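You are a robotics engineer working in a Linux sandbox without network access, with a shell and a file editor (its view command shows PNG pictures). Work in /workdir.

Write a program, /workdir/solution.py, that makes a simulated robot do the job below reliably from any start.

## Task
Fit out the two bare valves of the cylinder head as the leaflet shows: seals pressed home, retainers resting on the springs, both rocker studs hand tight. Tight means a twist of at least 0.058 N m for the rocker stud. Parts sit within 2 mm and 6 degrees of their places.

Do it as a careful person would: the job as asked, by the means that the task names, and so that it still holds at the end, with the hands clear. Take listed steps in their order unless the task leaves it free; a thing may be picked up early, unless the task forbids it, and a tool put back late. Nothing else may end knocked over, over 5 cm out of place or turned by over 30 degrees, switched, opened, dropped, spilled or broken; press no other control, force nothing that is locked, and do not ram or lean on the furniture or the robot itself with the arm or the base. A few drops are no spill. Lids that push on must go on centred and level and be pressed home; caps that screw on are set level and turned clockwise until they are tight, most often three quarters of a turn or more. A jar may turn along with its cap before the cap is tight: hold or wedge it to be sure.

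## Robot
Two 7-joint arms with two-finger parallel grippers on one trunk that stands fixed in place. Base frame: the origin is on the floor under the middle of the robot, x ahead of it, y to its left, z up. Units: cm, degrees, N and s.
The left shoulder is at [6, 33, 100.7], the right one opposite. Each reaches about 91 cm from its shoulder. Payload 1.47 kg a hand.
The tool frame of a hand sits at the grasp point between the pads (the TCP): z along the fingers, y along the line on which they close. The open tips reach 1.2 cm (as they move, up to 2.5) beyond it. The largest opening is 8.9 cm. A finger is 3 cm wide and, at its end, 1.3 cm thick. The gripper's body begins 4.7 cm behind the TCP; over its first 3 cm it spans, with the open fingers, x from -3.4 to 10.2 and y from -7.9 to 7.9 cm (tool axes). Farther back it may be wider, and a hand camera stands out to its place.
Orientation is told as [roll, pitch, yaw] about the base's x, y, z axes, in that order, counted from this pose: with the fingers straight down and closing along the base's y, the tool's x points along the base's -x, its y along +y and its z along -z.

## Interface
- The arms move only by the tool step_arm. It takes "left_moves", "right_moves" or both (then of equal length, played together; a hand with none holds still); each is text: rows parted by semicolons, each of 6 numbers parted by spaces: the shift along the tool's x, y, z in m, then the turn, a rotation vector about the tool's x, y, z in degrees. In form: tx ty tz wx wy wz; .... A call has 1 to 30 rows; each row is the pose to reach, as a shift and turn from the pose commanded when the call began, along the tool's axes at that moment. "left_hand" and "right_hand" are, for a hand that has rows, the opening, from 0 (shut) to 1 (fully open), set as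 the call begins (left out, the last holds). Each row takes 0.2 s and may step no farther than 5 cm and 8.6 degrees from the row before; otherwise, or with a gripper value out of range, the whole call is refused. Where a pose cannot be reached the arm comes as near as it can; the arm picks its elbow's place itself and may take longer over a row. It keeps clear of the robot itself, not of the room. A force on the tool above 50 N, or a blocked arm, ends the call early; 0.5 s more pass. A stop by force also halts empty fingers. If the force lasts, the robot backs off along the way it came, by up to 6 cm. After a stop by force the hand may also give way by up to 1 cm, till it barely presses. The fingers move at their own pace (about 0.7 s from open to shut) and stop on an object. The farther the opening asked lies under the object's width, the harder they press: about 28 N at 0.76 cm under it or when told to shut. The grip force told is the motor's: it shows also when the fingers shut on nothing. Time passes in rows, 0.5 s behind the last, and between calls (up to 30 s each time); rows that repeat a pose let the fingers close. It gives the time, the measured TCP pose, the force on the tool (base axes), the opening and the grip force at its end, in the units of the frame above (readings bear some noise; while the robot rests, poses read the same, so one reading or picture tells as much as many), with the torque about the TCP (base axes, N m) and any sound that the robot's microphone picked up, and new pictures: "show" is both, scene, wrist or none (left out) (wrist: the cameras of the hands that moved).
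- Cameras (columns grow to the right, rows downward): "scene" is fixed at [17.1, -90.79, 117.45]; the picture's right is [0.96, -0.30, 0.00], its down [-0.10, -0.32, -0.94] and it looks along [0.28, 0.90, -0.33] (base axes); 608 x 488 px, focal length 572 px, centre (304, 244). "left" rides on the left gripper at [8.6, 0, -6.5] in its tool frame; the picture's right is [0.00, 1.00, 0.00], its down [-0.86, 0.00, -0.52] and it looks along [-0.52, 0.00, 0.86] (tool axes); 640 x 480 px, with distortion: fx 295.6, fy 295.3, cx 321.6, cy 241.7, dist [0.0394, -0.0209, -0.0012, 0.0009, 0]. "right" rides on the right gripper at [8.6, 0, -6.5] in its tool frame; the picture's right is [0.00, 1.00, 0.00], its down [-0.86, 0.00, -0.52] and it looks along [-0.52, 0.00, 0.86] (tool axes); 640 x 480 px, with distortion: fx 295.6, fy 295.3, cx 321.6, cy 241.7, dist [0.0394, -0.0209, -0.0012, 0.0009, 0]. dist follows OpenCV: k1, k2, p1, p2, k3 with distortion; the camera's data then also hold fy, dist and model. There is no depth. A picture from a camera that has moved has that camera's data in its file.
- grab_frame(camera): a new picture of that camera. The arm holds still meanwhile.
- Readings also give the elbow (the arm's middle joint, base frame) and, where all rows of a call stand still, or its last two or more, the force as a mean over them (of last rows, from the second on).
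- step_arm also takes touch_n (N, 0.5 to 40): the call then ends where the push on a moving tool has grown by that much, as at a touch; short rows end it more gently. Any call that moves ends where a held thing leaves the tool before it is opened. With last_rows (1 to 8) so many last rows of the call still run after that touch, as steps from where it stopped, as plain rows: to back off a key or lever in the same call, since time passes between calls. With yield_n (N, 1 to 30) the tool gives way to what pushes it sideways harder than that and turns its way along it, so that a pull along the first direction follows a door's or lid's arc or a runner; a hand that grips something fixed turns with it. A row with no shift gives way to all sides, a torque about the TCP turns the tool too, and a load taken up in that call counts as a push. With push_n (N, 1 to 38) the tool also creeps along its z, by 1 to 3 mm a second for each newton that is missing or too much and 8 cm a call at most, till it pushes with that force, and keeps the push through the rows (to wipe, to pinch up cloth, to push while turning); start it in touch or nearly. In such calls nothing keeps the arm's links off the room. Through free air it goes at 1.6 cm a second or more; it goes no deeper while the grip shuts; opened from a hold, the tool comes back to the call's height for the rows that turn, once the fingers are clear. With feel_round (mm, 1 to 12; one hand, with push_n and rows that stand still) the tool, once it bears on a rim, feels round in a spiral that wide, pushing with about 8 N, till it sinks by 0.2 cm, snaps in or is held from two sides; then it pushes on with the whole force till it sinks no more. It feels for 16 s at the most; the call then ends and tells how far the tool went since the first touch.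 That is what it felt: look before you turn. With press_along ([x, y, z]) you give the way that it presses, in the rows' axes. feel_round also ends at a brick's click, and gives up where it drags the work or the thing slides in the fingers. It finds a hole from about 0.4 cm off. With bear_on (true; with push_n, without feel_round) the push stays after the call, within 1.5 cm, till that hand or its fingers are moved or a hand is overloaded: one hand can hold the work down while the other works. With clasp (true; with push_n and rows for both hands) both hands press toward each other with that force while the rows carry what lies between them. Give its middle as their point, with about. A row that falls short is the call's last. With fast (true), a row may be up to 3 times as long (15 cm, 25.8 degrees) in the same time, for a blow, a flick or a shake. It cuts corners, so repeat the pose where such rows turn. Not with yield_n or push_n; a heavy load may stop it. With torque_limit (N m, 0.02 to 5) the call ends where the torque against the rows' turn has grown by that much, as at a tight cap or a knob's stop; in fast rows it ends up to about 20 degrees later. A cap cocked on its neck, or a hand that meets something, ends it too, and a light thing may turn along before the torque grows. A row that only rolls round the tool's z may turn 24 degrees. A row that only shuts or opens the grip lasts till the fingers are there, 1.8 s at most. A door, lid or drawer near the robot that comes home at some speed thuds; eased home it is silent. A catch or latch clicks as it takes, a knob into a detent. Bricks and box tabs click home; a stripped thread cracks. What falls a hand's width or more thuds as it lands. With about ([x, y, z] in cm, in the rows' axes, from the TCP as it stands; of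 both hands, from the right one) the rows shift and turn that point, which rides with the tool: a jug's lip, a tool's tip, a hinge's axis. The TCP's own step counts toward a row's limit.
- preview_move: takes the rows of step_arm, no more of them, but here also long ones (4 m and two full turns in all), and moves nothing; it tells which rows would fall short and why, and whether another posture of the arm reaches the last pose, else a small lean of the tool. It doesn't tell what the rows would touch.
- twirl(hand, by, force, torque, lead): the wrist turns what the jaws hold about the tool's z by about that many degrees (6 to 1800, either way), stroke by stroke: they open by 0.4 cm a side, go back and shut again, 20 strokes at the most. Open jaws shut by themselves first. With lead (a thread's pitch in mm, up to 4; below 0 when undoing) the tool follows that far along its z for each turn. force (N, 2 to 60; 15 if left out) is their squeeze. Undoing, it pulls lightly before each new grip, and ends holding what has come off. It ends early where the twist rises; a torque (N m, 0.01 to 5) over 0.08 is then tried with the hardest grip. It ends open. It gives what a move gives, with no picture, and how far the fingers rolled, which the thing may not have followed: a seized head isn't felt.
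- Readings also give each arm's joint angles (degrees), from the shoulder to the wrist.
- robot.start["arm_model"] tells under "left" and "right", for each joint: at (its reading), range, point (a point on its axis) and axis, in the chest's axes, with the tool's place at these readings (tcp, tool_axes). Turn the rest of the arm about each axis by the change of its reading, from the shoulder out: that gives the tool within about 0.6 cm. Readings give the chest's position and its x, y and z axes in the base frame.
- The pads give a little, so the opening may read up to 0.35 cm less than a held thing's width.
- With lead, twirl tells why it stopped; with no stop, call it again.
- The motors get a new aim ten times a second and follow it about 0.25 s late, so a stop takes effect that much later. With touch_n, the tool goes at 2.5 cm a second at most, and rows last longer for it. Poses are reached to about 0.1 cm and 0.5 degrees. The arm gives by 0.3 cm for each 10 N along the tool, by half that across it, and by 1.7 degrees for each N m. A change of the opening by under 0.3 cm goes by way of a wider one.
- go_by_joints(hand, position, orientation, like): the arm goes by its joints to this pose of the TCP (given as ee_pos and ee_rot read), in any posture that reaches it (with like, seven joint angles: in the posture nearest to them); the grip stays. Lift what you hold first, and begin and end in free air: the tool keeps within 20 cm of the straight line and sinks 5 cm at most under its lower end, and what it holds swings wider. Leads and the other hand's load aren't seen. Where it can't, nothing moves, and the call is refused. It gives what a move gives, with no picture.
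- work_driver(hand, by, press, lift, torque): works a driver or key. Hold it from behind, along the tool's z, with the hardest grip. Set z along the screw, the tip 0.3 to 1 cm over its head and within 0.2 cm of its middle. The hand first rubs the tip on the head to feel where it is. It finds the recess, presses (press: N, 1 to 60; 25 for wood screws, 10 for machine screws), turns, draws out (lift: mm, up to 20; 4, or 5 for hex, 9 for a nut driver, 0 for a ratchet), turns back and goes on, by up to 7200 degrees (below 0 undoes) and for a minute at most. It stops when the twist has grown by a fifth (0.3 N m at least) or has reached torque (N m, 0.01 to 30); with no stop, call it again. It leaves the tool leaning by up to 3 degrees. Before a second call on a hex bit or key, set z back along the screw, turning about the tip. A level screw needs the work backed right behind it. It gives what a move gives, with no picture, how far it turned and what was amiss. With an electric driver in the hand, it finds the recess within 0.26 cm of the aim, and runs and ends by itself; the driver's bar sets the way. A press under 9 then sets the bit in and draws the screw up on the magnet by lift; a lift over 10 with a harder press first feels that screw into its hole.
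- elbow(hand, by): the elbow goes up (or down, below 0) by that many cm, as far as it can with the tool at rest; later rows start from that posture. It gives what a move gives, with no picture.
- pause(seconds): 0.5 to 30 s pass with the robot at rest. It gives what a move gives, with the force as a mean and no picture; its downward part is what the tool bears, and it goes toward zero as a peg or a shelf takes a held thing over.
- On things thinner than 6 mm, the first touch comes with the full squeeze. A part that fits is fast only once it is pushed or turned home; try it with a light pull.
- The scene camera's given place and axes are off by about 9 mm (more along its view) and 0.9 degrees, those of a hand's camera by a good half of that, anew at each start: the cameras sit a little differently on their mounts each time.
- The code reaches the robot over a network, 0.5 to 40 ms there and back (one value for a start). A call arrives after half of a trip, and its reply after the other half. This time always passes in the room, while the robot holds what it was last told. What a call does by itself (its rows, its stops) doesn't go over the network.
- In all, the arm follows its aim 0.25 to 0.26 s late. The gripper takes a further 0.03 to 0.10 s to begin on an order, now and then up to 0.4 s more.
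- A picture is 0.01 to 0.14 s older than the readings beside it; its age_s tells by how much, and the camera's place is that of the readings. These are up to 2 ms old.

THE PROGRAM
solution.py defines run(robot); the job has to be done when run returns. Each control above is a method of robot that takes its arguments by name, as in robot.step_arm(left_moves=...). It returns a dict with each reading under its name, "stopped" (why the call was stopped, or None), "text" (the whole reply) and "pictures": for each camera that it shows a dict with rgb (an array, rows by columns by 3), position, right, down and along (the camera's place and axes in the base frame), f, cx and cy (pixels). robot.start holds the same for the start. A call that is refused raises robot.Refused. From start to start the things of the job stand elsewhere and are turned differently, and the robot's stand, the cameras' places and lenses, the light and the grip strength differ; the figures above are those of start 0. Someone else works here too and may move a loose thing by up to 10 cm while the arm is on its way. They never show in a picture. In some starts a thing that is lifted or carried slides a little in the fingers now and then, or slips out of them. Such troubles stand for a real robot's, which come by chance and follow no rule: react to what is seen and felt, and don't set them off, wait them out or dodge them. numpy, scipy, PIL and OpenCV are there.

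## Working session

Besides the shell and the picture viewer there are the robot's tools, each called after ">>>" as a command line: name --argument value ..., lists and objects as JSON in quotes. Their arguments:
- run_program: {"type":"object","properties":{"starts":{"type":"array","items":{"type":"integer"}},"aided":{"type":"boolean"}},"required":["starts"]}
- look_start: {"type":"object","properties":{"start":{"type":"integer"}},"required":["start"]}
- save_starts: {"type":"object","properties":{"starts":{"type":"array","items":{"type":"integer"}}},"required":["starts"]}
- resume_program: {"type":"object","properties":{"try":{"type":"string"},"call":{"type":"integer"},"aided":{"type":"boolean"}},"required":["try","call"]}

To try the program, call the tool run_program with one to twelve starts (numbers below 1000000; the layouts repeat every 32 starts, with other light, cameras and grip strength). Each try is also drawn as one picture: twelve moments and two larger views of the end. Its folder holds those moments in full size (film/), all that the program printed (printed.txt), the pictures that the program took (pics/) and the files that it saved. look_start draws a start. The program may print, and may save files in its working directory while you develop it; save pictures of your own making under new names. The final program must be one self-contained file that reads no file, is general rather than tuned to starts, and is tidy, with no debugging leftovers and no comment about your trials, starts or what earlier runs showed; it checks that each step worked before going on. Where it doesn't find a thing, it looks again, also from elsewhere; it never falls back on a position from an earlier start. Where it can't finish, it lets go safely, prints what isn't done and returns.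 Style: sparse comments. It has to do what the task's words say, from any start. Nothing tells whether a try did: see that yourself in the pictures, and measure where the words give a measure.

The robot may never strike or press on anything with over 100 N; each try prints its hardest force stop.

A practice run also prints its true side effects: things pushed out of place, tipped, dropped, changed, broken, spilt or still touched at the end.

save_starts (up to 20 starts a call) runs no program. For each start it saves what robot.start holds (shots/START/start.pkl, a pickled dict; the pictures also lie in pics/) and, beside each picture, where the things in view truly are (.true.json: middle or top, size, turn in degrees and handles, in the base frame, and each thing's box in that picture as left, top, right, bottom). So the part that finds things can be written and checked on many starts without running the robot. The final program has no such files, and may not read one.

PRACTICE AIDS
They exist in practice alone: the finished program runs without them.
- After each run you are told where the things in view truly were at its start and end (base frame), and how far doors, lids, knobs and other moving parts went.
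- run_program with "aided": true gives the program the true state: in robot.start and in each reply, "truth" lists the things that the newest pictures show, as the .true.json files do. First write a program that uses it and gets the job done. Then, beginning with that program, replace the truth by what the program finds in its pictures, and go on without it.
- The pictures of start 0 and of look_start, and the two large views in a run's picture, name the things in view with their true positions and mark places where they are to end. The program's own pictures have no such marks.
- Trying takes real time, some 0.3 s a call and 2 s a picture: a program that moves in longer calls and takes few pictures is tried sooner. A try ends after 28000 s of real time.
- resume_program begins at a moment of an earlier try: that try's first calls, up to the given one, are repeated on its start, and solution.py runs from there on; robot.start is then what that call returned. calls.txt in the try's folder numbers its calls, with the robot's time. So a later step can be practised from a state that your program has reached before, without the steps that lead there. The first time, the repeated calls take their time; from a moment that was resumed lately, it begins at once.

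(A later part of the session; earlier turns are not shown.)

```bash
cd /workdir && cat src/g_job.py
```

```text
# ---------------------------------------------------------------- the job

LEFT, RIGHT = VALVES.values()
THREAD, LEAD = 1.1, 0.19
TIGHT, TWIST_MARGIN = 0.058, 0.045
# The parts in their places, in the leaflet's order; the studs as they stand before they are screwed in.
GOALS = [Part(shape, place) for shape, *place in [
    (SHIM, 0, LEFT, 0), (PLATE, STUD_X, (LEFT + RIGHT) / 2, BOSS_TOP),
    (SEAT, 0, LEFT, 0.15), (SEAT, 0, RIGHT, 0), (STUD, STUD_X, LEFT, 2.15), (STUD, STUD_X, RIGHT, 2.15),
    (SEAL, 0, LEFT, 1.05), (SEAL, 0, RIGHT, 1.05), (SPRING, 0, LEFT, 0.32), (SPRING, 0, RIGHT, 0.17),
    (RETAINER, 0, LEFT, 4.92), (RETAINER, 0, RIGHT, 4.77)]]
STEPS = [*product(["fit"], GOALS[:6]), *product(["screw in", "tighten"], GOALS[4:6]), *product(["fit"], GOALS[6:])]
# For each shape: the height at which it first meets something on its way down, how far above its place
# it may stop and still be past every rim for sure, and the score at which it counts as seen there.
Entry = namedtuple("Entry", "height slack score")
ENTRY = {SHIM: Entry(STEM_TOP, 1.2, 0.7), PLATE: Entry(BOSS_TOP + 0.3, 0.3, 0.35), SEAT: Entry(STEM_TOP, 0.45, 0.85),
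         STUD: Entry(2.5, -9, 0.22), SEAL: Entry(STEM_TOP, 2.0, 0.55), SPRING: Entry(STEM_TOP, 0.3, 0.42),
         RETAINER: Entry(5.4, 0.22, 0.53)}


def label(goal):
    side = "left" if goal.position[1] > LEFT - 1 else "right"
    return goal.shape.name if goal.shape in (SHIM, PLATE) else f"{side} {goal.shape.name}"


def hand_pose(held, axes, goal):
    """The hand's pose, near these axes, that brings the held part to the goal."""
    if held.shape.round:
        frame = frame_of(axes @ held.axes[:, 2])
        axes = frame @ frame_of(goal.axes[:, 2] @ frame) @ frame.T @ axes
    else:
        axes = goal.axes @ held.axes.T
    return goal.position - axes @ held.position, axes


def likeliest(parts):
    return max(parts, key=lambda part: part.score)


def misplacement(part, goal):
    """How far the part is off sideways; for the plate, at the worse of its holes."""
    points = np.outer([0] if part.shape.round else [-2.37, 2.37], Y)
    return norm((part.place(points) - goal.place(points))[:, :2]).max()


class Job:
    def __init__(self, robot):
        self.robot, self.calibration = robot, Calibration(np.zeros(4), [])
        self.arms = [Arm(robot, side, self.calibration) for side in SIDES]
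        self.active, self.loose, self.fitted, self.done = None, [], {}, set()
        self.surveys, self.fresh, self.unsure = 0, False, True

    @property
    def todo(self):
        return [step for step in STEPS if step not in self.done]

    def others(self, part=None):
        return [other for other in [*self.loose, *self.fitted.values()] if other is not part]

    def use(self, arm):
        """Gets the other arm out of this one's way, and this one into a good posture."""
        if self.active is not arm or arm.wound:
            self.park()
            self.active = arm
            arm.note(arm.reply)
        arm.ease()

    def travel(self, arm, pose, **options):
        for _ in range(2):
            self.use(arm)
            view = arm.go(*arm.over(arm.pose, pose, self.others(), arm.held), **options)
            if arm.held or not arm.wound:
                break
        return view

    def park(self):
        if arm := self.active:
            arm.go(*arm.over(arm.pose, arm.parked(), self.others(), arm.held))
            arm.ease(unwind=True)
        self.active = None

    # ------------------------------------------------------------ looking

    def locate(self):
        """Finds the head in the first pictures, or else from high above the bench."""
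        for tilt in (None, 35, 50, 20):
            for arm in self.arms if tilt else ():
                arm.go((np.array([45, 20 * arm.sign, 115]), hand_axes(-20 * arm.sign, tilt - 20)), look=True)
            views = [arm.view() for arm in self.arms]
            found = sorted(((find_head(view), view) for view in views), key=lambda pair: -pair[0][0])
            if found[0][0][0] > 4:
                calibration = Calibration(found[0][0][1:], views)
                if max([calibration.place(view) for _, view in found]) > 4:
                    break
        else:
            raise Trouble("the cylinder head was not found")
        self.calibration, self.active = calibration, self.arms[0]
        for arm in self.arms:
            arm.calibration = calibration
            arm.note(arm.reply)

    def survey(self):
        """Looks over the bench with both hands and finds the loose parts; each survey looks from new places."""
        offset = np.array([(0, 0, 0), (-2, 4, -2), (2, -5, 1), (0, 2, 3)][self.surveys % 4])
        self.surveys += 1
        views = []
        for arm in sorted(self.arms, key=lambda arm: (arm is self.active) == (self.surveys == 1)):
            s = arm.sign
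            poses = [arm.eye_at(offset + (x, y * s, z), yaw * s, tilt) for x, y, z, yaw, tilt in [
                (-20, -6, 15, 90, 12), (-20, 15, 15, 90, 12), (-6, 9, 21, 130, 35), (-6, 5, 21, 230, 35),
                (-23, 12, 15, -90, 12), (-23, 33, 15, -90, 12)]]
            for pose in poses[::-1] if arm.twist(*arm.pose) * s > 0 else poses:
                try:
                    views.append(self.travel(arm, pose, gap=8.9, look=True))
                except Trouble as trouble:
                    print(trouble)
        for view in views:
            self.calibration.place(view, learn=False)
        sights = [Sight(view) for view in views]
        self.loose, self.fresh, self.unsure = [], True, False
        self.recheck(sights)
        for deck in (False, True):
            for goal in [goal for verb, goal in self.todo if verb == "fit" and goal not in self.fitted][:2] if deck else ():
                if self.missing(goal.shape):
                    self.take_stock(goal, sights)
            wanted = [shape for shape in (SHIM, SEAL, SEAT, PLATE, SPRING, STUD, RETAINER) if self.missing(shape)]
            search = wanted and Search(sights, deck)
            for shape in wanted:
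                found = search.find(shape, self.missing(shape), self.others())
                self.loose += [part for part in found if part.score > (1 + 0.2 * deck) * shape.sure]
        log('survey', [v.holes for v in views], np.round(self.calibration.state[:3], 2), ' '.join('%s%.2f' % (p.shape.name[-4:], p.score) for p in self.loose))  #DEV
        record_survey(views, self)  #DEV

    def missing(self, shape):
        return sum(goal.shape is shape for goal in GOALS) - sum(part.shape is shape for part in self.others())

    def feel_height(self):
        """Touches the table at a free spot, as the pictures leave its height a millimetre unsure."""
        arm, spot = self.active, np.r_[Planner(self.arms, self.loose, self.active).spots()[0], TABLE]
        self.travel(arm, (spot + 9 * Z, hand_axes(arm.outward(spot, DOWN) + 90 * arm.sign, 0)), gap=0)
        arm.go((spot + (tip_reach(0) + 0.8) * Z, arm.axes), touch_n=2)
        arm.shift(-1.5 * Z, touch_n=2, pace=0.1)
        log('felt', bool(arm.stopped), round(arm.reading[0][2] - tip_reach(0) - TABLE, 2), round(self.calibration.state[2], 2))  #DEV
        if arm.stopped and abs(arm.position[2] - tip_reach(0) - TABLE) < 0.6:
            self.calibration.felt_height(arm.reading[0][2] - tip_reach(0) - TABLE)
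        arm.shift(7 * Z)

    def sharpen(self, part, view):
        """The loose part as a close view shows it; the parts round it must be where they were, too."""
        sight, others, shape = Sight(view), self.others(part), part.shape
        for other in self.loose if not self.fresh else ():
            if other is not part and sight.shows(other.place(other.shape.faces) + 0.3 * Z, self.others(other)).mean() > 0.9:
                if fit(other, [sight], (0.2, 0.2, 0.05, 1, 1, 1), self.others(other), stages=2).score < 0.35 * other.shape.sure:
                    raise Lost(f"a {other.shape.name} is not where it was")
        if not sight.model(part, others):
            return part
        tilt = 5 if shape.height < 1 else 3 if 3 < part.lean < 177 else 0.3
        spin = 3 if shape is PLATE or 45 < part.lean < 135 else 0
        seen = likeliest(fit(part, [sight], (play, play, 0.03, tilt, tilt, spin), others) for play in (0.15, 0.45))
        record('pick', view, part, others, seen)  #DEV
        if seen.score < 0.6 * shape.sure and seen.edge_score < 0.3:
            raise Lost(f"the {shape.name} is not where it was")
        return settled(seen)

    def look_at_load(self, arm, pose, doubt=False):
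        """Moves to the pose and sees how the part sits in the fingers: as it was taken, or after a slide."""
        view = arm.go(pose, look=True)
        sights, others, load = [Sight(view)], self.others(), arm.taken.moved(*arm.pose)
        shape = load.shape
        seen = fit(load, sights, (0.12, 0.04, 0.05, 0.4, 2 if shape.height < 1 else 0.6, 0.3), others, arm.axes)
        play = (0.12, 0.05, 0.2, 0.4, 0.6, 0) if shape is STUD and not doubt else (0.25, 0.05, 0.2, 1, 5, 1)
        slid = likeliest(fit(Part(shape, load.position - drop * Z, load.axes), sights, play, others, arm.axes)
                         for drop in (0, 0.45, 0.9))
        record('held', view, load, others, seen)  #DEV
        if slid.score > seen.score + (0.02 if doubt else 0.06):
            log('SLID %.2f' % slid.score, np.round(slid.middle - load.middle, 2), round(slid.lean))  #DEV
            seen = slid
        arm.held = seen.within(*arm.pose)

    def inspect(self, goal, sights):
        """The part at this place as the sights show it, if there is one, and whether it sits right."""
        shape = goal.shape
        others = [part for part in self.others() if part.shape is not shape or misplacement(part, goal) > 1]
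        if shape is PLATE:
            seen = likeliest(fit(goal, sights, (play, play, 0.02, 0.5, 0.5, 10 * play), others) for play in (0.15, 0.45))
        else:
            seen = fit(goal, sights, (0.05, 0.05, 0.1, 1.5, 1.5, 0), others)
        if shape not in (PLATE, STUD):
            high = likeliest(fit(Part(shape, goal.position + lift * Z), sights, (0.1, 0.1, 0.2, 6, 6, 0), others)
                             for lift in np.arange(0.35, ENTRY[shape].height - goal.position[2] + 0.4, 0.6))
            seen = high if high.score > seen.score + 0.06 else seen
        record('placed', sights[0].view, goal, others, seen)  #DEV
        if seen.score < ENTRY[shape].score:
            return None, False
        slack = 0.27 if shape is PLATE else 0.2
        return seen, misplacement(seen, goal) < slack and seen.position[2] < goal.position[2] + 0.25 and seen.lean < 6

    def take_stock(self, goal, sights, sure=False):
        """Notes the part at this place as fitted or as loose; tells whether there is one."""
        seen, right = self.inspect(goal, sights)
        if right or sure:
            self.fitted[goal] = Part(goal.shape, goal.position)
        elif seen:
            self.loose.append(seen)
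        return bool(seen or sure)

    def recheck(self, sights):
        """Reopens the steps whose parts lie open to knocks and have left their places."""
        stacks = [[goal for goal in GOALS if goal in self.fitted and not norm(goal.position[:2] - [0, y])] for y in (LEFT, RIGHT)]
        studs = [goal for goal in GOALS[4:6] if goal in self.fitted and ("screw in", goal) not in self.done]
        gone = [goal for goal in [stack[-1] for stack in stacks if stack] + studs if not self.inspect(self.fitted[goal], sights)[0]]
        if GOALS[1] in self.fitted and GOALS[5] not in self.fitted and not self.inspect(GOALS[1], sights)[1]:
            gone += [GOALS[1], *studs]
        for goal in set(gone):
            log('REOPEN', label(goal))  #DEV
            del self.fitted[goal]
            self.done.discard(("fit", goal))

    # ------------------------------------------------------------ handling

    def plan(self, parts, targets=()):
        """The first of the parts that can be carried toward a target, or else aside, and its carry."""
        for part in parts:
            planner = Planner(self.arms, self.others(part), self.active)
            for _ in range(8):
                carry = planner.route(part, targets)
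                if not carry:
                    break
                log('plan', describe(carry))  #DEV
                if self.in_reach(part, carry):
                    return part, carry
        return None

    def in_reach(self, part, carry):
        """Asks the robot about the carry, and bars the pose that it cannot reach."""
        arm, grip = carry.arm, carry.grip
        self.use(arm)
        pick, place = grip.pose(carry.part, carry.pick.spin), grip.pose(carry.target.part, carry.place.spin)
        before, after, above = [(pose[0] + way[-1], pose[1]) for pose, way in (
            (pick, carry.pick.empty), (pick, carry.pick.laden), (place, carry.place.laden))]
        first = arm.over(arm.pose, before, self.others()) + [pick, after]
        if arm.reaches(first + arm.over(after, above, self.others(part), carry.part.within(*pick)) + [place]):
            return True
        arm.barred.append(place if arm.reaches(first) else pick)
        return False

    def pick(self, part, carry):
        arm, grip, access = carry.arm, carry.grip, carry.pick
        position, axes = grip.pose(carry.part, access.spin)
        seen = self.sharpen(part, self.travel(arm, (position + access.empty[-1], axes), gap=access.gap, look=True))
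        self.loose[self.loose.index(part)], self.fresh = seen, False
        taken = carry.part.within(part.position, part.axes).moved(seen.position, seen.axes)
        position, axes = hand_pose(carry.part.within(position, axes), axes, taken)
        way = [(position + offset, axes) for offset in access.empty[:0:-1]]
        arm.go(*way[1:], (position + access.empty[1] * min(1, 1.2 / norm(access.empty[1])), axes), touch_n=3)
        if not arm.stopped:
            flat = part.shape.height < 1 and hand_room(position, axes, grip.width, (), False).min() < 0.1
            arm.settle(position - 0.4 * flat * Z, axes)
        log('pick off', np.round(arm.position - position, 2), bool(arm.stopped))  #DEV
        if norm(arm.position - position) > 0.55:
            arm.go(*[pose for pose in way[::-1] if pose[0][2] > arm.position[2]], touch_n=6)
            arm.barred.append((position, axes))
            raise Lost(f"the fingers met something on their way to the {part.shape.name}")
        arm.step([arm.pose], gap=0)
        log('grip %.2f/%.2f' % (arm.gap, grip.width), arm.reply[arm.side + '_finger_force'], arm.reply[arm.side + '_force'])  #DEV
        if not -0.45 < arm.gap - grip.width < 0.5:
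            arm.step([arm.pose], gap=access.gap)
            arm.go(*way[::-1], touch_n=6)
            raise Lost(f"the fingers missed the {part.shape.name}")
        arm.held = arm.taken = taken.within(*arm.pose)
        arm.held.position[1] -= arm.held.middle[1]
        arm.width, arm.grip = arm.gap, grip
< truncated lines 273-281 >
...lease(self, arm, gap):
        arm.held = None
        arm.step([arm.pose], gap=gap)

    def put_down(self, arm, target, place):
        """Lowers the held part onto the table; one that is to tip over is let go just above it."""
        rest = target.part
        position, axes = hand_pose(arm.held, arm.grip.pose(rest, place.spin)[1], rest)
        self.travel(arm, (position + (target.drop + 2) * Z, axes))
        if target.drop > 1:
            arm.go((position + (target.drop - 0.4) * Z, axes), touch_n=2)
            self.unsure = True
        else:
            self.look_at_load(arm, (position + 2 * Z, axes))
            position, axes = hand_pose(arm.held, axes, rest)
            arm.go((position + 0.8 * Z, axes), (position - 0.5 * Z, axes), touch_n=2)
            self.loose.append(Part(rest.shape, np.r_[arm.load.position[:2], rest.position[2]], rest.axes))
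        log('put down', np.round(arm.load.position - rest.position, 2), truth_near(arm.load, rest))  #DEV
        self.release(arm, place.gap)
        arm.shift(RISE * Z, touch_n=8)

    def insert(self, arm, goal, place):
        """Lines the held part up with its place by sight, then lowers it by touch; if need be, again from another side."""
        hover = Part(goal.shape, np.r_[goal.position[:2], ENTRY[goal.shape].height + 1.1])
        for attempt in range(3):
            position, axes = hand_pose(arm.held, arm.grip.pose(goal, place.spin)[1], hover)
            self.travel(arm, (position + Z, axes))
            for _ in range(3):
                self.look_at_load(arm, hand_pose(arm.held, axes, hover), attempt > 0)
                if norm(arm.load.position[:2] - goal.position[:2]) < 0.25 and arm.load.lean < 3:
                    break
            arm.settle(*hand_pose(arm.held, axes, Part(goal.shape, hover.position - 0.6 * Z)))
            if self.lower(arm, goal):
                return place
            arm.barred.append(arm.pose)
            arm.shift((hover.position - arm.load.position) * Z, touch_n=10)
            if arm.stopped:
                return place
            place = Planner([arm], self.others(), arm).access(goal, arm.grip, arm, goal.shape.drop) or place
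        raise Trouble(f"the {label(goal)} does not go in")

    def lower(self, arm, goal):
        """Brings the held part down past every rim, feeling round where it rests on one."""
        def miss():
            log('  low', np.round(arm.load.position - goal.position, 2), arm.stopped[-90:-45], arm.heard, arm.reply[arm.side + '_force'], truth_near(arm.load, goal))  #DEV
            return arm.load.position - goal.position

        def press(force, aim=0.0):
            arm.shift(-miss() * [aim, aim, 1] - 0.6 * Z, touch_n=force, pace=1.5)

        shape, slack, arm.heard = goal.shape, ENTRY[goal.shape].slack, ""
        press(3, 0.6)
        if shape is STUD and angle(arm.axes[:, 2], -Z) > 40:
            return miss()[2] < 0.2
        if shape is PLATE:
            for _ in range(6):
                if norm(miss()[:2]) < 0.09:
                    break
                arm.shift(0.3 * Z - 0.6 * miss() * [1, 1, 0])
                press(2)
            return miss()[2] < slack
        for _ in range(3):
            before = miss()[2]
            if before < slack:
                break
            arm.step([arm.pose] * 2, push_n=6, feel_round=3, press_along=list(-Z @ arm.axes))
            if miss()[2] > before - 0.15:
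                break
        if shape is SEAL:
            if miss()[2] < slack and "snap" not in arm.heard:
                press(16)
            return "snap" in arm.heard or miss()[2] < 0.15
        if shape is STUD:
            return "two sides" in arm.stopped and miss()[2] < 0.9 and norm(miss()[:2]) < 0.5
        return miss()[2] < max(slack, 0.3)

    def fish_out(self, part):
        """Drags a part out from under the head's overhang, with the fingers laid between the table and the head's face."""
        (x, y, z), gap = part.middle, np.ptp(part.place(part.shape.faces)[:, 1]) + 1.1
        for tilt, arm in product((30, 34, 38, 45), self.arms) if x > -11.7 and z < TABLE + 2 and gap < 8.5 else ():
            axes = hand_axes(180, tilt)
            points, back = np.r_[finger_points(gap), BODY] @ axes.T, -axes[:, 2]
            ends = [x + 0.3, y, TABLE + 0.1] - points[points[:, 2].argmin()] * [1, 0, 1] - np.outer(np.arange(0, 6, 0.1), X)
            end = ends[(clearance(ends[:, None] + points).min(1) > 0).argmax()]
            start, drag = end - 0.8 * X, min(x + 12.4, 3) * X
            way = along(np.array([end, end - drag, end - drag + RISE * back]))
            if clearance(way[:, None] + points, self.others(part)).min() < -0.1 or arm.effort(way, axes).max() > 1.5:
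                continue
            self.travel(arm, (start + RISE * back, axes), gap=gap, look=True)
            arm.go((start + 0.7 * back, axes), touch_n=3)
            arm.go((start - 0.4 * Z, axes), touch_n=2, pace=0.2)
            log('fish down', np.round(arm.position - end, 2), bool(arm.stopped), tilt, arm.side)  #DEV
            arm.shift(min(ends[0, 0] - start[0], 2.2) * X + 0.03 * Z, touch_n=3, pace=0.2)
            log('fish in', np.round(arm.position - end, 2), bool(arm.stopped), arm.reply[arm.side + '_force'])  #DEV
            arm.step([arm.pose], gap=0)
            log('fish grip', arm.gap, arm.reply[arm.side + '_force'])  #DEV
            arm.shift(0.12 * Z - drag, touch_n=5, pace=0.5)
            log('fish out', np.round(arm.position - end, 2), arm.gap, arm.stopped[:60], truth_near(part))  #DEV
            arm.step([arm.pose], gap=gap)
            arm.shift(RISE * back, touch_n=8)
            self.unsure = True
            return True
        return False

    def fit_in(self, goal):
        """Does one carry toward the goal, or out of the wanted part's way; tells whether the part is in its place now."""
        if goal in self.fitted:
            return True
        shape = goal.shape
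        parts = sorted((part for part in self.loose if part.shape is shape),
                       key=lambda part: (misplacement(part, goal) > 1, part.lean > 35))
        if not parts:
            raise Lost(f"no {shape.name} is in sight")
        choice = self.plan(parts, [Target(goal, shape.drop, 0, True)])
        if (not choice or choice[1].grip.cost > 6) and any(self.fish_out(part) for part in parts):
            return False
        near = sorted((part for part in self.loose if part not in parts), key=lambda part: norm(part.middle - parts[0].middle))
        if not (choice := choice or self.plan([part for part in near if norm(part.middle - parts[0].middle) < 7])):
            raise Lost(f"there is no way to take the {shape.name}")
        part, carry = choice
        arm = carry.arm
        self.pick(part, carry)
        if not carry.target.final:
            self.put_down(arm, carry.target, carry.place)
            return False
        self.release(arm, self.insert(arm, goal, carry.place).gap)
        view = arm.go((np.r_[arm.position[:2], max(arm.position[2] + 5, 11)], arm.axes), look=True)
        if not self.take_stock(goal, [Sight(view)], "snap" in arm.heard):
            raise Lost(f"the {label(goal)} is not in its place")
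        return goal in self.fitted

    def clear(self):
        """After a mishap: lifts the hand, and sets what it still holds down on the table."""
        arm = self.active
        if not arm:
            return
        if not arm.held and arm.gap > 0.3:
            arm.step([arm.pose], gap=arm.gap + 0.5)
        arm.shift(Z * np.clip(12 - arm.position[2], 0.1, 7), touch_n=8)
        if arm.held:
            planner = Planner([arm], self.others(), arm)
            for rest in planner.rests(arm.held.shape):
                if place := planner.access(rest.part, arm.grip, arm, 0.6):
                    return self.put_down(arm, rest, place)
            arm.shift(Z * (TABLE - arm.position[2]), touch_n=3)
            self.release(arm, arm.gap + 1)
            arm.shift(RISE * Z)

    # ------------------------------------------------------------ screwing

    def stroke(self, stud, grips, yaws, gap, sink=0.0):
        """The arm and the grip that can turn the stud farthest at a time, with the first yaw and the span."""
        ways = []
        spins = np.array([about(Z, yaw) for yaw in yaws])
        for grip in grips:
            positions, axes = grip.pose(stud, spins)
            roomy = hand_room(positions - sink * Z, axes, gap, self.others(stud)).min(1) > 0.03
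            for arm in self.arms:
                free = roomy & (arm.effort(positions + Z, axes) < 1.3) & (np.abs(arm.twist(positions, axes)) < 120)
                for start, end in np.flatnonzero(np.diff(np.r_[0, free, 0])).reshape(-1, 2):
                    if (span := min(yaws[start] - yaws[end - 1], 165)) > 25:
                        ways.append((np.log(span) - grip.tilt / 70 + 0.03 * (arm is self.active),
                                     arm, grip, (yaws[start] + yaws[end - 1] + span) / 2, span))
        if not ways:
            raise Trouble(f"the {label(stud)} cannot be turned")
        log('stroke', [(w[1].side, w[2].tilt, int(w[3]), int(w[4])) for w in [max(ways, key=lambda way: way[0])]])  #DEV
        return max(ways, key=lambda way: way[0])[1:]

    def turn_stud(self, arm, stud, degrees, lead=0.0, **options):
        """Turns the hand clockwise about the stud, following the thread's lead."""
        (position, axes), centre = arm.pose, stud.position
        steps = np.linspace(0, degrees, 1 + int(np.ceil(abs(degrees) / (20 if options.get("fast") else 8.3))))[1:]
        arm.step([(centre + about(Z, -a) @ (position - centre) - lead * a / 360 * Z, about(Z, -a) @ axes) for a in steps], **options)
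        if arm.stopped:
            raise Trouble(f"the hand was held up at the {label(stud)}: {arm.stopped}")

    def take_hold(self, arm, stud, pose, width):
        arm.go(pose, touch_n=4)
        if norm(arm.position - pose[0]) > 0.5:
            raise Trouble(f"the fingers met something at the {label(stud)}")
        arm.step([arm.pose], gap=0)
        if abs(arm.gap - width) > 0.35:
            raise Trouble(f"the fingers missed the {label(stud)}")

    def screw_in(self, goal):
        """Runs the stud down by its shank, on which the fingers slip once it is seated."""
        stud, down = self.fitted[goal], Part(STUD, goal.position - THREAD * Z)
        left = stud.position[2] - down.position[2]
        grips = [Grip(STUD, STUD.holds[0], tilt, 0.9, 0) for tilt in TILTS[:9]]
        arm, grip, first, span = self.stroke(stud, grips, np.arange(360, 0, -5), 2.2, left)
        position, axes = grip.pose(stud, about(Z, first))
        self.travel(arm, (position + 3.5 * Z, axes), gap=1.9)
        for turned in np.arange(0, left / LEAD * 360 + 160, span):
            self.take_hold(arm, stud, (position - min(LEAD * turned / 360, left) * Z, axes), grip.width)
            self.turn_stud(arm, stud, span, LEAD)
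            arm.step([arm.pose], gap=1.9)
            self.turn_stud(arm, stud, -span, fast=True)
        seen, right = self.inspect(down, [Sight(arm.shift(5 * Z, look=True))])
        if not seen:
            raise Lost(f"the {label(goal)} is not screwed in")
        log('screwed', truth_near(seen, down))  #DEV
        stud.position[2] = down.position[2] if right else min(seen.position[2], goal.position[2])
        return right

    def twist_on(self, arm, stud):
        """The torque with which the stud resists the hand, in N m."""
        lever = turn(Z * self.calibration.state[3]) @ (arm.position - stud.position) / 100
        return arm.reply[arm.side + "_torque"][2] + np.cross(lever, arm.reply[arm.side + "_force"])[2]

    def tighten(self, goal):
        """Turns the stud by its hexagon until it holds the twist. Only the fingers' corners fit in beside the plate's riser."""
        stud = self.fitted[goal]
        grips = [Grip(STUD, STUD.holds[2], tilt, 0.28 - tilt / 43, -1.15) for tilt in range(0, 22, 3)]
        arm, grip, first, span = self.stroke(stud, grips, np.arange(194, 146, -2) + 18 * (stud.position[1] < LEFT - 1), 2.1)
        position, axes = grip.pose(stud, about(Z, first))
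        self.travel(arm, (position + 5 * Z, axes), gap=2.6, look=True)
        arm.go((position + 1.3 * Z, axes), touch_n=3)
        for back in (0, 0.05, 0.1, 0.15):
            arm.settle(position + 0.9 * Z - back * X, axes)
            arm.go((position - 0.7 * Z - back * X, axes), touch_n=3, pace=0.2)
            log('hex off', np.round(arm.position - position, 2), bool(arm.stopped), arm.reply[arm.side + '_force'])  #DEV
            if arm.position[2] < position[2]:
                break
        self.take_hold(arm, stud, (arm.position + 0.08 * Z, arm.axes), grip.width)
        twists = [TIGHT]
        for _ in range(round(span / 4.6)):
            self.turn_stud(arm, stud, 4.6)
            twists.append(self.twist_on(arm, stud))
            log('  hex %.3f' % twists[-1], arm.gap, arm.heard, arm.reply[arm.side + '_force'], [t['yaw'] for t in arm.reply.get('truth', []) if 'stud' in t['name'] and abs(t['centre'][1] - self.calibration.state[1] - stud.position[1]) < 1])  #DEV
            if tight := np.mean(twists[-2:]) > TIGHT + TWIST_MARGIN:
                break
        arm.step([arm.pose], gap=2.4)
        arm.shift(6 * Z, touch_n=6)
        if not tight:
            self.done.remove(("screw in", goal))
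        return tight

    # ------------------------------------------------------------ the order of things

    def work(self):
        """Takes the first step that is open, again and again; after a mishap it looks over the bench anew."""
        actions, patience = {"fit": self.fit_in, "screw in": self.screw_in, "tighten": self.tighten}, dict.fromkeys(STEPS, 12)
        while steps := [step for step in self.todo if patience[step] > 0 or step[0] != "tighten"]:
            if DEV.get('skip') and patience[steps[0]] < DEV['skip']: log('SKIP', label(steps[0][1])); self.done.add(steps[0]); self.fitted.setdefault(steps[0][1], Part(steps[0][1].shape, steps[0][1].position)); continue  #DEV
            if patience[step := steps[0]] <= 0:
                break
            checkpoint(self)  #DEV
            patience[step] -= 1
            try:
                if self.unsure:
                    self.clear()
                    self.survey()
                elif actions[step[0]](step[1]):
                    self.done.add(step)
                    for arm in self.arms:
                        arm.barred = []
            except Trouble as trouble:
                print(trouble)
                self.unsure = True


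def run(robot):
    job = Job(robot)
    try:
        job.locate()
        job.survey()
        job.feel_height()
        job.work()
    except Trouble as trouble:
        print(trouble)
    try:
        job.clear()
        job.park()
    except Trouble as trouble:
        print(trouble)
    if job.todo:
        print("not done:", ", ".join(f"{verb} the {label(goal)}" for verb, goal in job.todo))
```

```bash
cd /workdir && sed -n 270,284p src/g_job.py; cat src/c_shape.py; cat sub.py build.py
```

```text
        arm.held = arm.taken = taken.within(*arm.pose)
        arm.held.position[1] -= arm.held.middle[1]
        arm.width, arm.grip = arm.gap, grip
        self.loose.remove(seen)
        way = [(position + offset, axes) for offset in access.laden[1:]]
        try:
            arm.go(*way, pace=2)
        except Lost:
            arm.go(*[pose for pose in way if pose[0][2] > arm.position[2]], touch_n=6)
            raise

    def release(self, arm, gap):
        arm.held = None
        arm.step([arm.pose], gap=gap)

# ---------------------------------------------------------------- shapes

def outside(*excess):
    """Signed distance to a solid, from how far a point exceeds it along each of its axes."""
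    return np.sqrt(sum(np.maximum(e, 0) ** 2 for e in excess)) + np.minimum(reduce(np.maximum, excess), 0)


def beyond(value, low, high):
    return np.maximum(low - value, value - high)


def nearest(values, choices):
    """For each value, the index of the nearest of the rising choices."""
    choices = np.asarray(choices)
    return np.searchsorted((choices[1:] + choices[:-1]) / 2, values)


PEGS = [-9.5, -4.9, -0.15, 4.7, 9.2, 12.6, 16.6, 21.2, 26.0]
# Rows of upright cylinders: x, their y, radius, top.
POSTS = [(RACK_X, PEGS, [0.85, 0.85, 1, 1, 0.6, 0.6, 1.05, 1.05, 1.05], [-8.9] * 4 + [-9.2] * 2 + [-8.6] * 3),
         (RACK_X, PEGS[:2] + PEGS[6:], [0.45] * 2 + [0.6] * 3, [-8.4] * 2 + [-8.15] * 3),
         (0, FITTED, 1.6, 4.85), (STUD_X, FITTED, 0.5, 6.9),
         (0, sorted([*FITTED, *VALVES.values()]), 0.435, STEM_TOP), (0, sorted(VALVES.values()), 0.675, GUIDE_TOP)]
CORNER, CELL = np.array([-30, -47, -12.2]), 0.25


def room_model(x, y, z):
    """Distance to the table, the rack, the head and what stands round them."""
    ends = np.abs(y) - 25
    down, out = 0.46 * (x + 9.75) - 0.888 * (z + 4.4), -0.888 * (x + 9.75) - 0.46 * (z + 4.4)
    basin = outside(beyond(x, -4.6, 8.4), ends + 1, -z)
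    solids = [
        z - TABLE, 0.9 * (19.5 + 0.4 * np.maximum(z, 0) - x), outside(y + 44, z - 6), outside(47 - y, z + 8),
        outside(np.abs(x - RACK_X) - 2.8, beyond(y, -27.6, 29), z - RACK_TOP),
        outside(np.abs(x - RACK_X) - 1.3, np.abs(y + 23.2) - 2, z + 8.4),
        np.maximum(outside(beyond(x, -5.7, 9.4), ends, z - 1.06), -basin),
        outside(np.maximum(out, 0.868 * (z + 4.4) - 0.496 * (x + 9.75)), x + 5, ends),
        outside(np.hypot(down - 2.5, np.abs(np.abs(y) - 11.2) - 9) - 2.2, beyond(out, -1, 0.4)),
        outside(beyond(x, -8.8, 0), np.abs(np.abs(y) - 18) - 2, z + 10.2),
        outside(beyond(x, 3.4, 5.8), np.abs(y - 5.585) - 3.7, z - BOSS_TOP),
        outside(beyond(x, 3.4, 7.9), np.abs(y - FITTED[nearest(y, FITTED)]) - 1.35, z - 3.45)]
    for row_x, row_y, radius, top in POSTS:
        k = nearest(y, row_y)
        row_y, radius, top = (np.broadcast_to(v, len(row_y))[k] for v in (row_y, radius, top))
        solids.append(outside(np.hypot(x - row_x, y - row_y) - radius, z - top))
    return reduce(np.minimum, solids)


@cache
def room_grid():
    xs, ys, zs = [low + CELL * np.arange(count) for low, count in zip(CORNER, (208, 390, 96))]
    return np.array([room_model(x, ys[:, None], zs) for x in xs], np.float32)


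def room_distance(points):
    return map_coordinates(room_grid(), np.moveaxis((points - CORNER) / CELL, -1, 0), order=1, mode="nearest")


def ring(radius, height, count):
    """Points round the z axis, and the steps between them."""
    a = (np.arange(count) + 0.5) * 2 * np.pi / count
    return (np.c_[radius * np.cos(a), radius * np.sin(a), np.full(count, height)],
            np.c_[-np.sin(a), np.cos(a), np.zeros(count)] * 2 * np.pi * radius / count)


def line(start, end, spacing=0.3):
    start, end = np.array(start, float), np.array(end, float)
    count = int(np.ceil(norm(end - start) / spacing))
    step = (end - start) / count
    return start + (np.arange(count) + 0.5)[:, None] * step, np.tile(step, (count, 1))


def joined(pieces):
    return [np.concatenate(column) for column in zip(*pieces)]


class Round:
    """A part made of tubes (bore radius, outer radius, bottom, top) that stand on its origin."""

    round, anchor = True, 0 * Z

    def __init__(self, name, colour, sure, tubes, holds, drop=0.0, plain=0.0):
        self.name, self.colour, self.sure, self.tubes, self.drop = name, colour, sure, tubes, drop
        self.holds = [(height, 2 * outer, low, high) for height in holds for _, outer, low, high in tubes if low < height < high]
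        self.radius, self.height = max(tube[1] for tube in tubes), tubes[-1][3]
        self.middle = Z * self.height / 2
        rims = [(tubes[0][0], 0), (tubes[-1][0], self.height)] + [(tube[1], z) for tube in tubes for z in tube[2:]]
        self.rims = joined(ring(r, z, int(12 + 16 * r)) for r, z in rims if r)
        faces, around = [], []
        for inner, outer, low, high in tubes:
            for z in line([low], [high], 0.5)[0][:, 0]:
                faces += [ring(outer, z, 14)[0]] * (high - low > 0.3)
                around.append(ring(outer + 0.3, z, 28)[0])
            faces += [ring((inner + outer) / 2, z, 14)[0] for z in (low, high)]
            around += [ring(outer - 0.2, z, 10)[0] for z in (low - 0.35, high + 0.35)]
        self.faces, self.around = np.concatenate(faces), np.concatenate(around)
        self.plain = self.faces[:, 2] < plain

    def distance(self, points, solid=False):
        r, z = np.hypot(points[..., 0], points[..., 1]), points[..., 2]
        return np.min([outside(beyond(r, -9 if solid or not inner else inner, outer), beyond(z, low, high))
                       for inner, outer, low, high in self.tubes], 0)

    def edges(self, eye):
        pieces = [self.rims]
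        for _, outer, low, high in self.tubes:
            if high - low > 0.3 and norm(eye[:2]) > 1.2 * outer:
                for side in (-1, 1):
                    a = np.arctan2(eye[1], eye[0]) + side * np.arccos(outer / norm(eye[:2]))
                    pieces.append(line(*[(outer * np.cos(a), outer * np.sin(a), z) for z in (low, high)], 0.2))
        return joined(pieces)


class Plate:
    """The guide plate; its origin lies under the middle of its two holes, its prongs point along x.

    It is held by the ends of its riser, so that the fingertips stay off what it is set on.
    """

    name, colour, round, sure = "guide plate", "black", False, 0.6
    height, radius, holds, drop = 1.2, 3.7, [(1.05, 6.52, 0.6, 1.2)], 0.0
    middle, anchor = np.array([0.4, 0, 0.3]), np.array([1.5, 0, 0])
    PRONGS = (-3.04, -1.7, 1.7, 3.04)

    def __init__(self):
        pieces = [line((-1.1, -2.9, 0.3), (-1.1, 2.9, 0.3)), line((1.1, -3.26, 1.19), (1.1, 3.26, 1.19))]
        hole, corners = ring(0.61, 0.3, 20), ring(0.57, 0.3, 12)
        for side in (-1, 1):
            corner = (corners[0][:, 0] < 0) & (corners[0][:, 1] * side > 0)
            pieces += [(hole[0] + Y * 2.37 * side, hole[1]), line((-0.5, 3.46 * side, 0.3), (0.5, 3.46 * side, 0.3), 0.15),
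                       (corners[0][corner] + [-0.53, 2.89 * side, 0], corners[1][corner])]
        for y, z in product(self.PRONGS, (0.96, 1.19)):
            pieces += [line((1.45, y + side, z), (3.28, y + side, z)) for side in (-0.22, 0.22)]
            pieces.append(line((3.28, y - 0.22, z), (3.28, y + 0.22, z), 0.15))
        pieces += [line((1.33, a + 0.22, 1.19), (1.33, b - 0.22, 1.19)) for a, b in zip(self.PRONGS, self.PRONGS[1:])]
        self.rims = joined(pieces)
        self.faces = np.concatenate([line((x, -1.5, 0.3), (x, 1.5, 0.3), 0.5)[0] for x in (-0.8, 0, 0.8)]
                                    + [line((-0.85, y, 0.3), (1, y, 0.3), 0.5)[0] for y in (-3.2, 3.2)]
                                    + [line((1.5, y, 1.19), (3.2, y, 1.19), 0.4)[0] for y in self.PRONGS])
        self.around = np.concatenate([line((-1.5, -3, 0.3), (-1.5, 3, 0.3), 0.5)[0]]
                                     + [line((-1, y, 0.3), (1, y, 0.3), 0.5)[0] for y in (-3.9, 3.9)]
                                     + [line((2, y, 1.2), (3, y, 1.2), 0.5)[0] for y in (-2.37, -0.8, 0, 0.8, 2.37)])
        self.plain = np.zeros(len(self.faces), bool)

    def distance(self, points, solid=False):
        x, y, z = np.moveaxis(points, -1, 0)
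        base = outside(outside(np.abs(x) - 0.53, np.abs(y) - 2.89) - 0.57, beyond(z, 0, 0.3))
        prongs = outside(beyond(x, 1.33, 3.28), np.abs(np.abs(np.abs(y) - 2.37) - 0.67) - 0.22, beyond(z, 0.96, 1.19))
        riser = outside(beyond(x, 1.1, 1.33), np.abs(y) - 3.26, beyond(z, 0, 1.19))
        return np.min([base if solid else np.maximum(base, 0.61 - np.hypot(x, np.abs(y) - 2.37)), prongs, riser], 0)

    def edges(self, eye):
        return self.rims


# sure: the score at which a part counts as seen; holds: the heights at which it may be gripped, the best
# first; drop: how far above its place it may be let go; plain: the height below which it lacks its colour.
SHIM = Round("shim", "red", 0.95, [(0.72, 1.63, 0, 0.13)], [0.07], drop=0.8)
SEAT = Round("seat", "brass", 0.75, [(0.71, 1.64, 0, 0.14), (0.71, 1.01, 0.14, 0.78)], [0.6, 0.07], drop=0.2)
SEAL = Round("seal", "blue", 0.45, [(0.68, 0.87, 0, 1.1), (0.43, 0.65, 1.1, 1.48)], [0.65], plain=0.3)
SPRING = Round("spring", "black", 0.5, [(1.13, 1.55, 0, 5.08)], [4.3, 3.2])
RETAINER = Round("retainer", "pale", 0.33, [(0.58, 0.92, 0, 0.47), (0.69, 1.51, 0.47, 0.95)], [0.7], drop=0.3)
STUD = Round("stud", "steel", 0.5, [(0, 0.43, 0, 1.5), (0, 0.92, 1.5, 2.28), (0, 0.43, 2.28, 5.85)], [5.0, 4.0, 2.0])
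PLATE = Plate()


class Part:
    def __init__(self, shape, position, axes=np.eye(3)):
        self.shape, self.position, self.axes = shape, np.array(position, float), axes
        self.score = self.edge_score = 0.0

    @classmethod
    def around(cls, shape, middle, axes=np.eye(3)):
        return cls(shape, middle - axes @ shape.middle, axes)

    @property
    def middle(self):
        return self.place(self.shape.middle)

    @property
    def lean(self):
        return angle(self.axes[:, 2], Z)

    def place(self, points):
        return points @ self.axes.T + self.position

    def local(self, points):
        return (points - self.position) @ self.axes

    def moved(self, position, axes):
        """Takes it from the frame of this pose into the head's."""
        return Part(self.shape, position + axes @ self.position, axes @ self.axes)

    def within(self, position, axes):
        """Takes it from the head's frame into that of this pose."""
        return Part(self.shape, (self.position - position) @ axes, axes.T @ self.axes)

    def distance(self, points):
        return self.shape.distance(self.local(points), solid=True)

    def sunk(self, others=()):
        """How deep it reaches into the room or the other parts."""
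        return -clearance(self.place(self.shape.faces), others).min()


def clearance(points, parts=()):
    distance = room_distance(points)
    x, y, z = np.moveaxis(points, -1, 0).copy()
    for part in parts:
        middle, span = part.middle, max(part.shape.radius, part.shape.height / 2) + 2.5
        if (near := (np.abs(y - middle[1]) < span) & (np.abs(x - middle[0]) < span) & (z < middle[2] + span)).any():
            distance[near] = np.minimum(distance[near], part.distance(points[near]))
    return distance


def sub(f,a,b,n=1):
    f='/workdir/src/'+{'a':'a_base','b':'b_view','c':'c_shape','d':'d_see','e':'e_arm','f':'f_plan','g':'g_job'}[f]+'.py'
    s=open(f).read();assert s.count(a)>=1,(f,a);open(f,'w').write(s.replace(a,b) if n==0 else s.replace(a,b,n))
def between(f,a,b,new):
    f='/workdir/src/'+{'a':'a_base','b':'b_view','c':'c_shape','d':'d_see','e':'e_arm','f':'f_plan','g':'g_job'}[f]+'.py'
    s=open(f).read();i=s.index(a);j=s.index(b,i) if b else len(s);open(f,'w').write(s[:i]+new+s[j:])
import glob,sys
def source(upto='z',dev=True):
    s=''.join(open(f).read() for f in sorted(glob.glob('/workdir/src/*.py')) if f.split('/')[-1][0]<=upto).rstrip()+'\n'
    if not dev: s=''.join(l for l in s.splitlines(True) if '#DEV' not in l)
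    return s
def load(upto='z'):
    open('/workdir/main.py','w').write(source(upto)+'\ndef log(*a): print(*a)\ndef record(*a): pass\n')
    import main
    return main
if __name__=='__main__':
    if sys.argv[1:2]==['final']: open('/workdir/solution.py','w').write(source(dev=False))
    else:
        extra=''.join(open(f).read() for f in sys.argv[1:])
        open('/workdir/solution.py','w').write("import os\nos.environ['OMP_NUM_THREADS']=os.environ['OPENBLAS_NUM_THREADS']='1'\n"+source()+open('/workdir/devtail.py').read()+extra)
```

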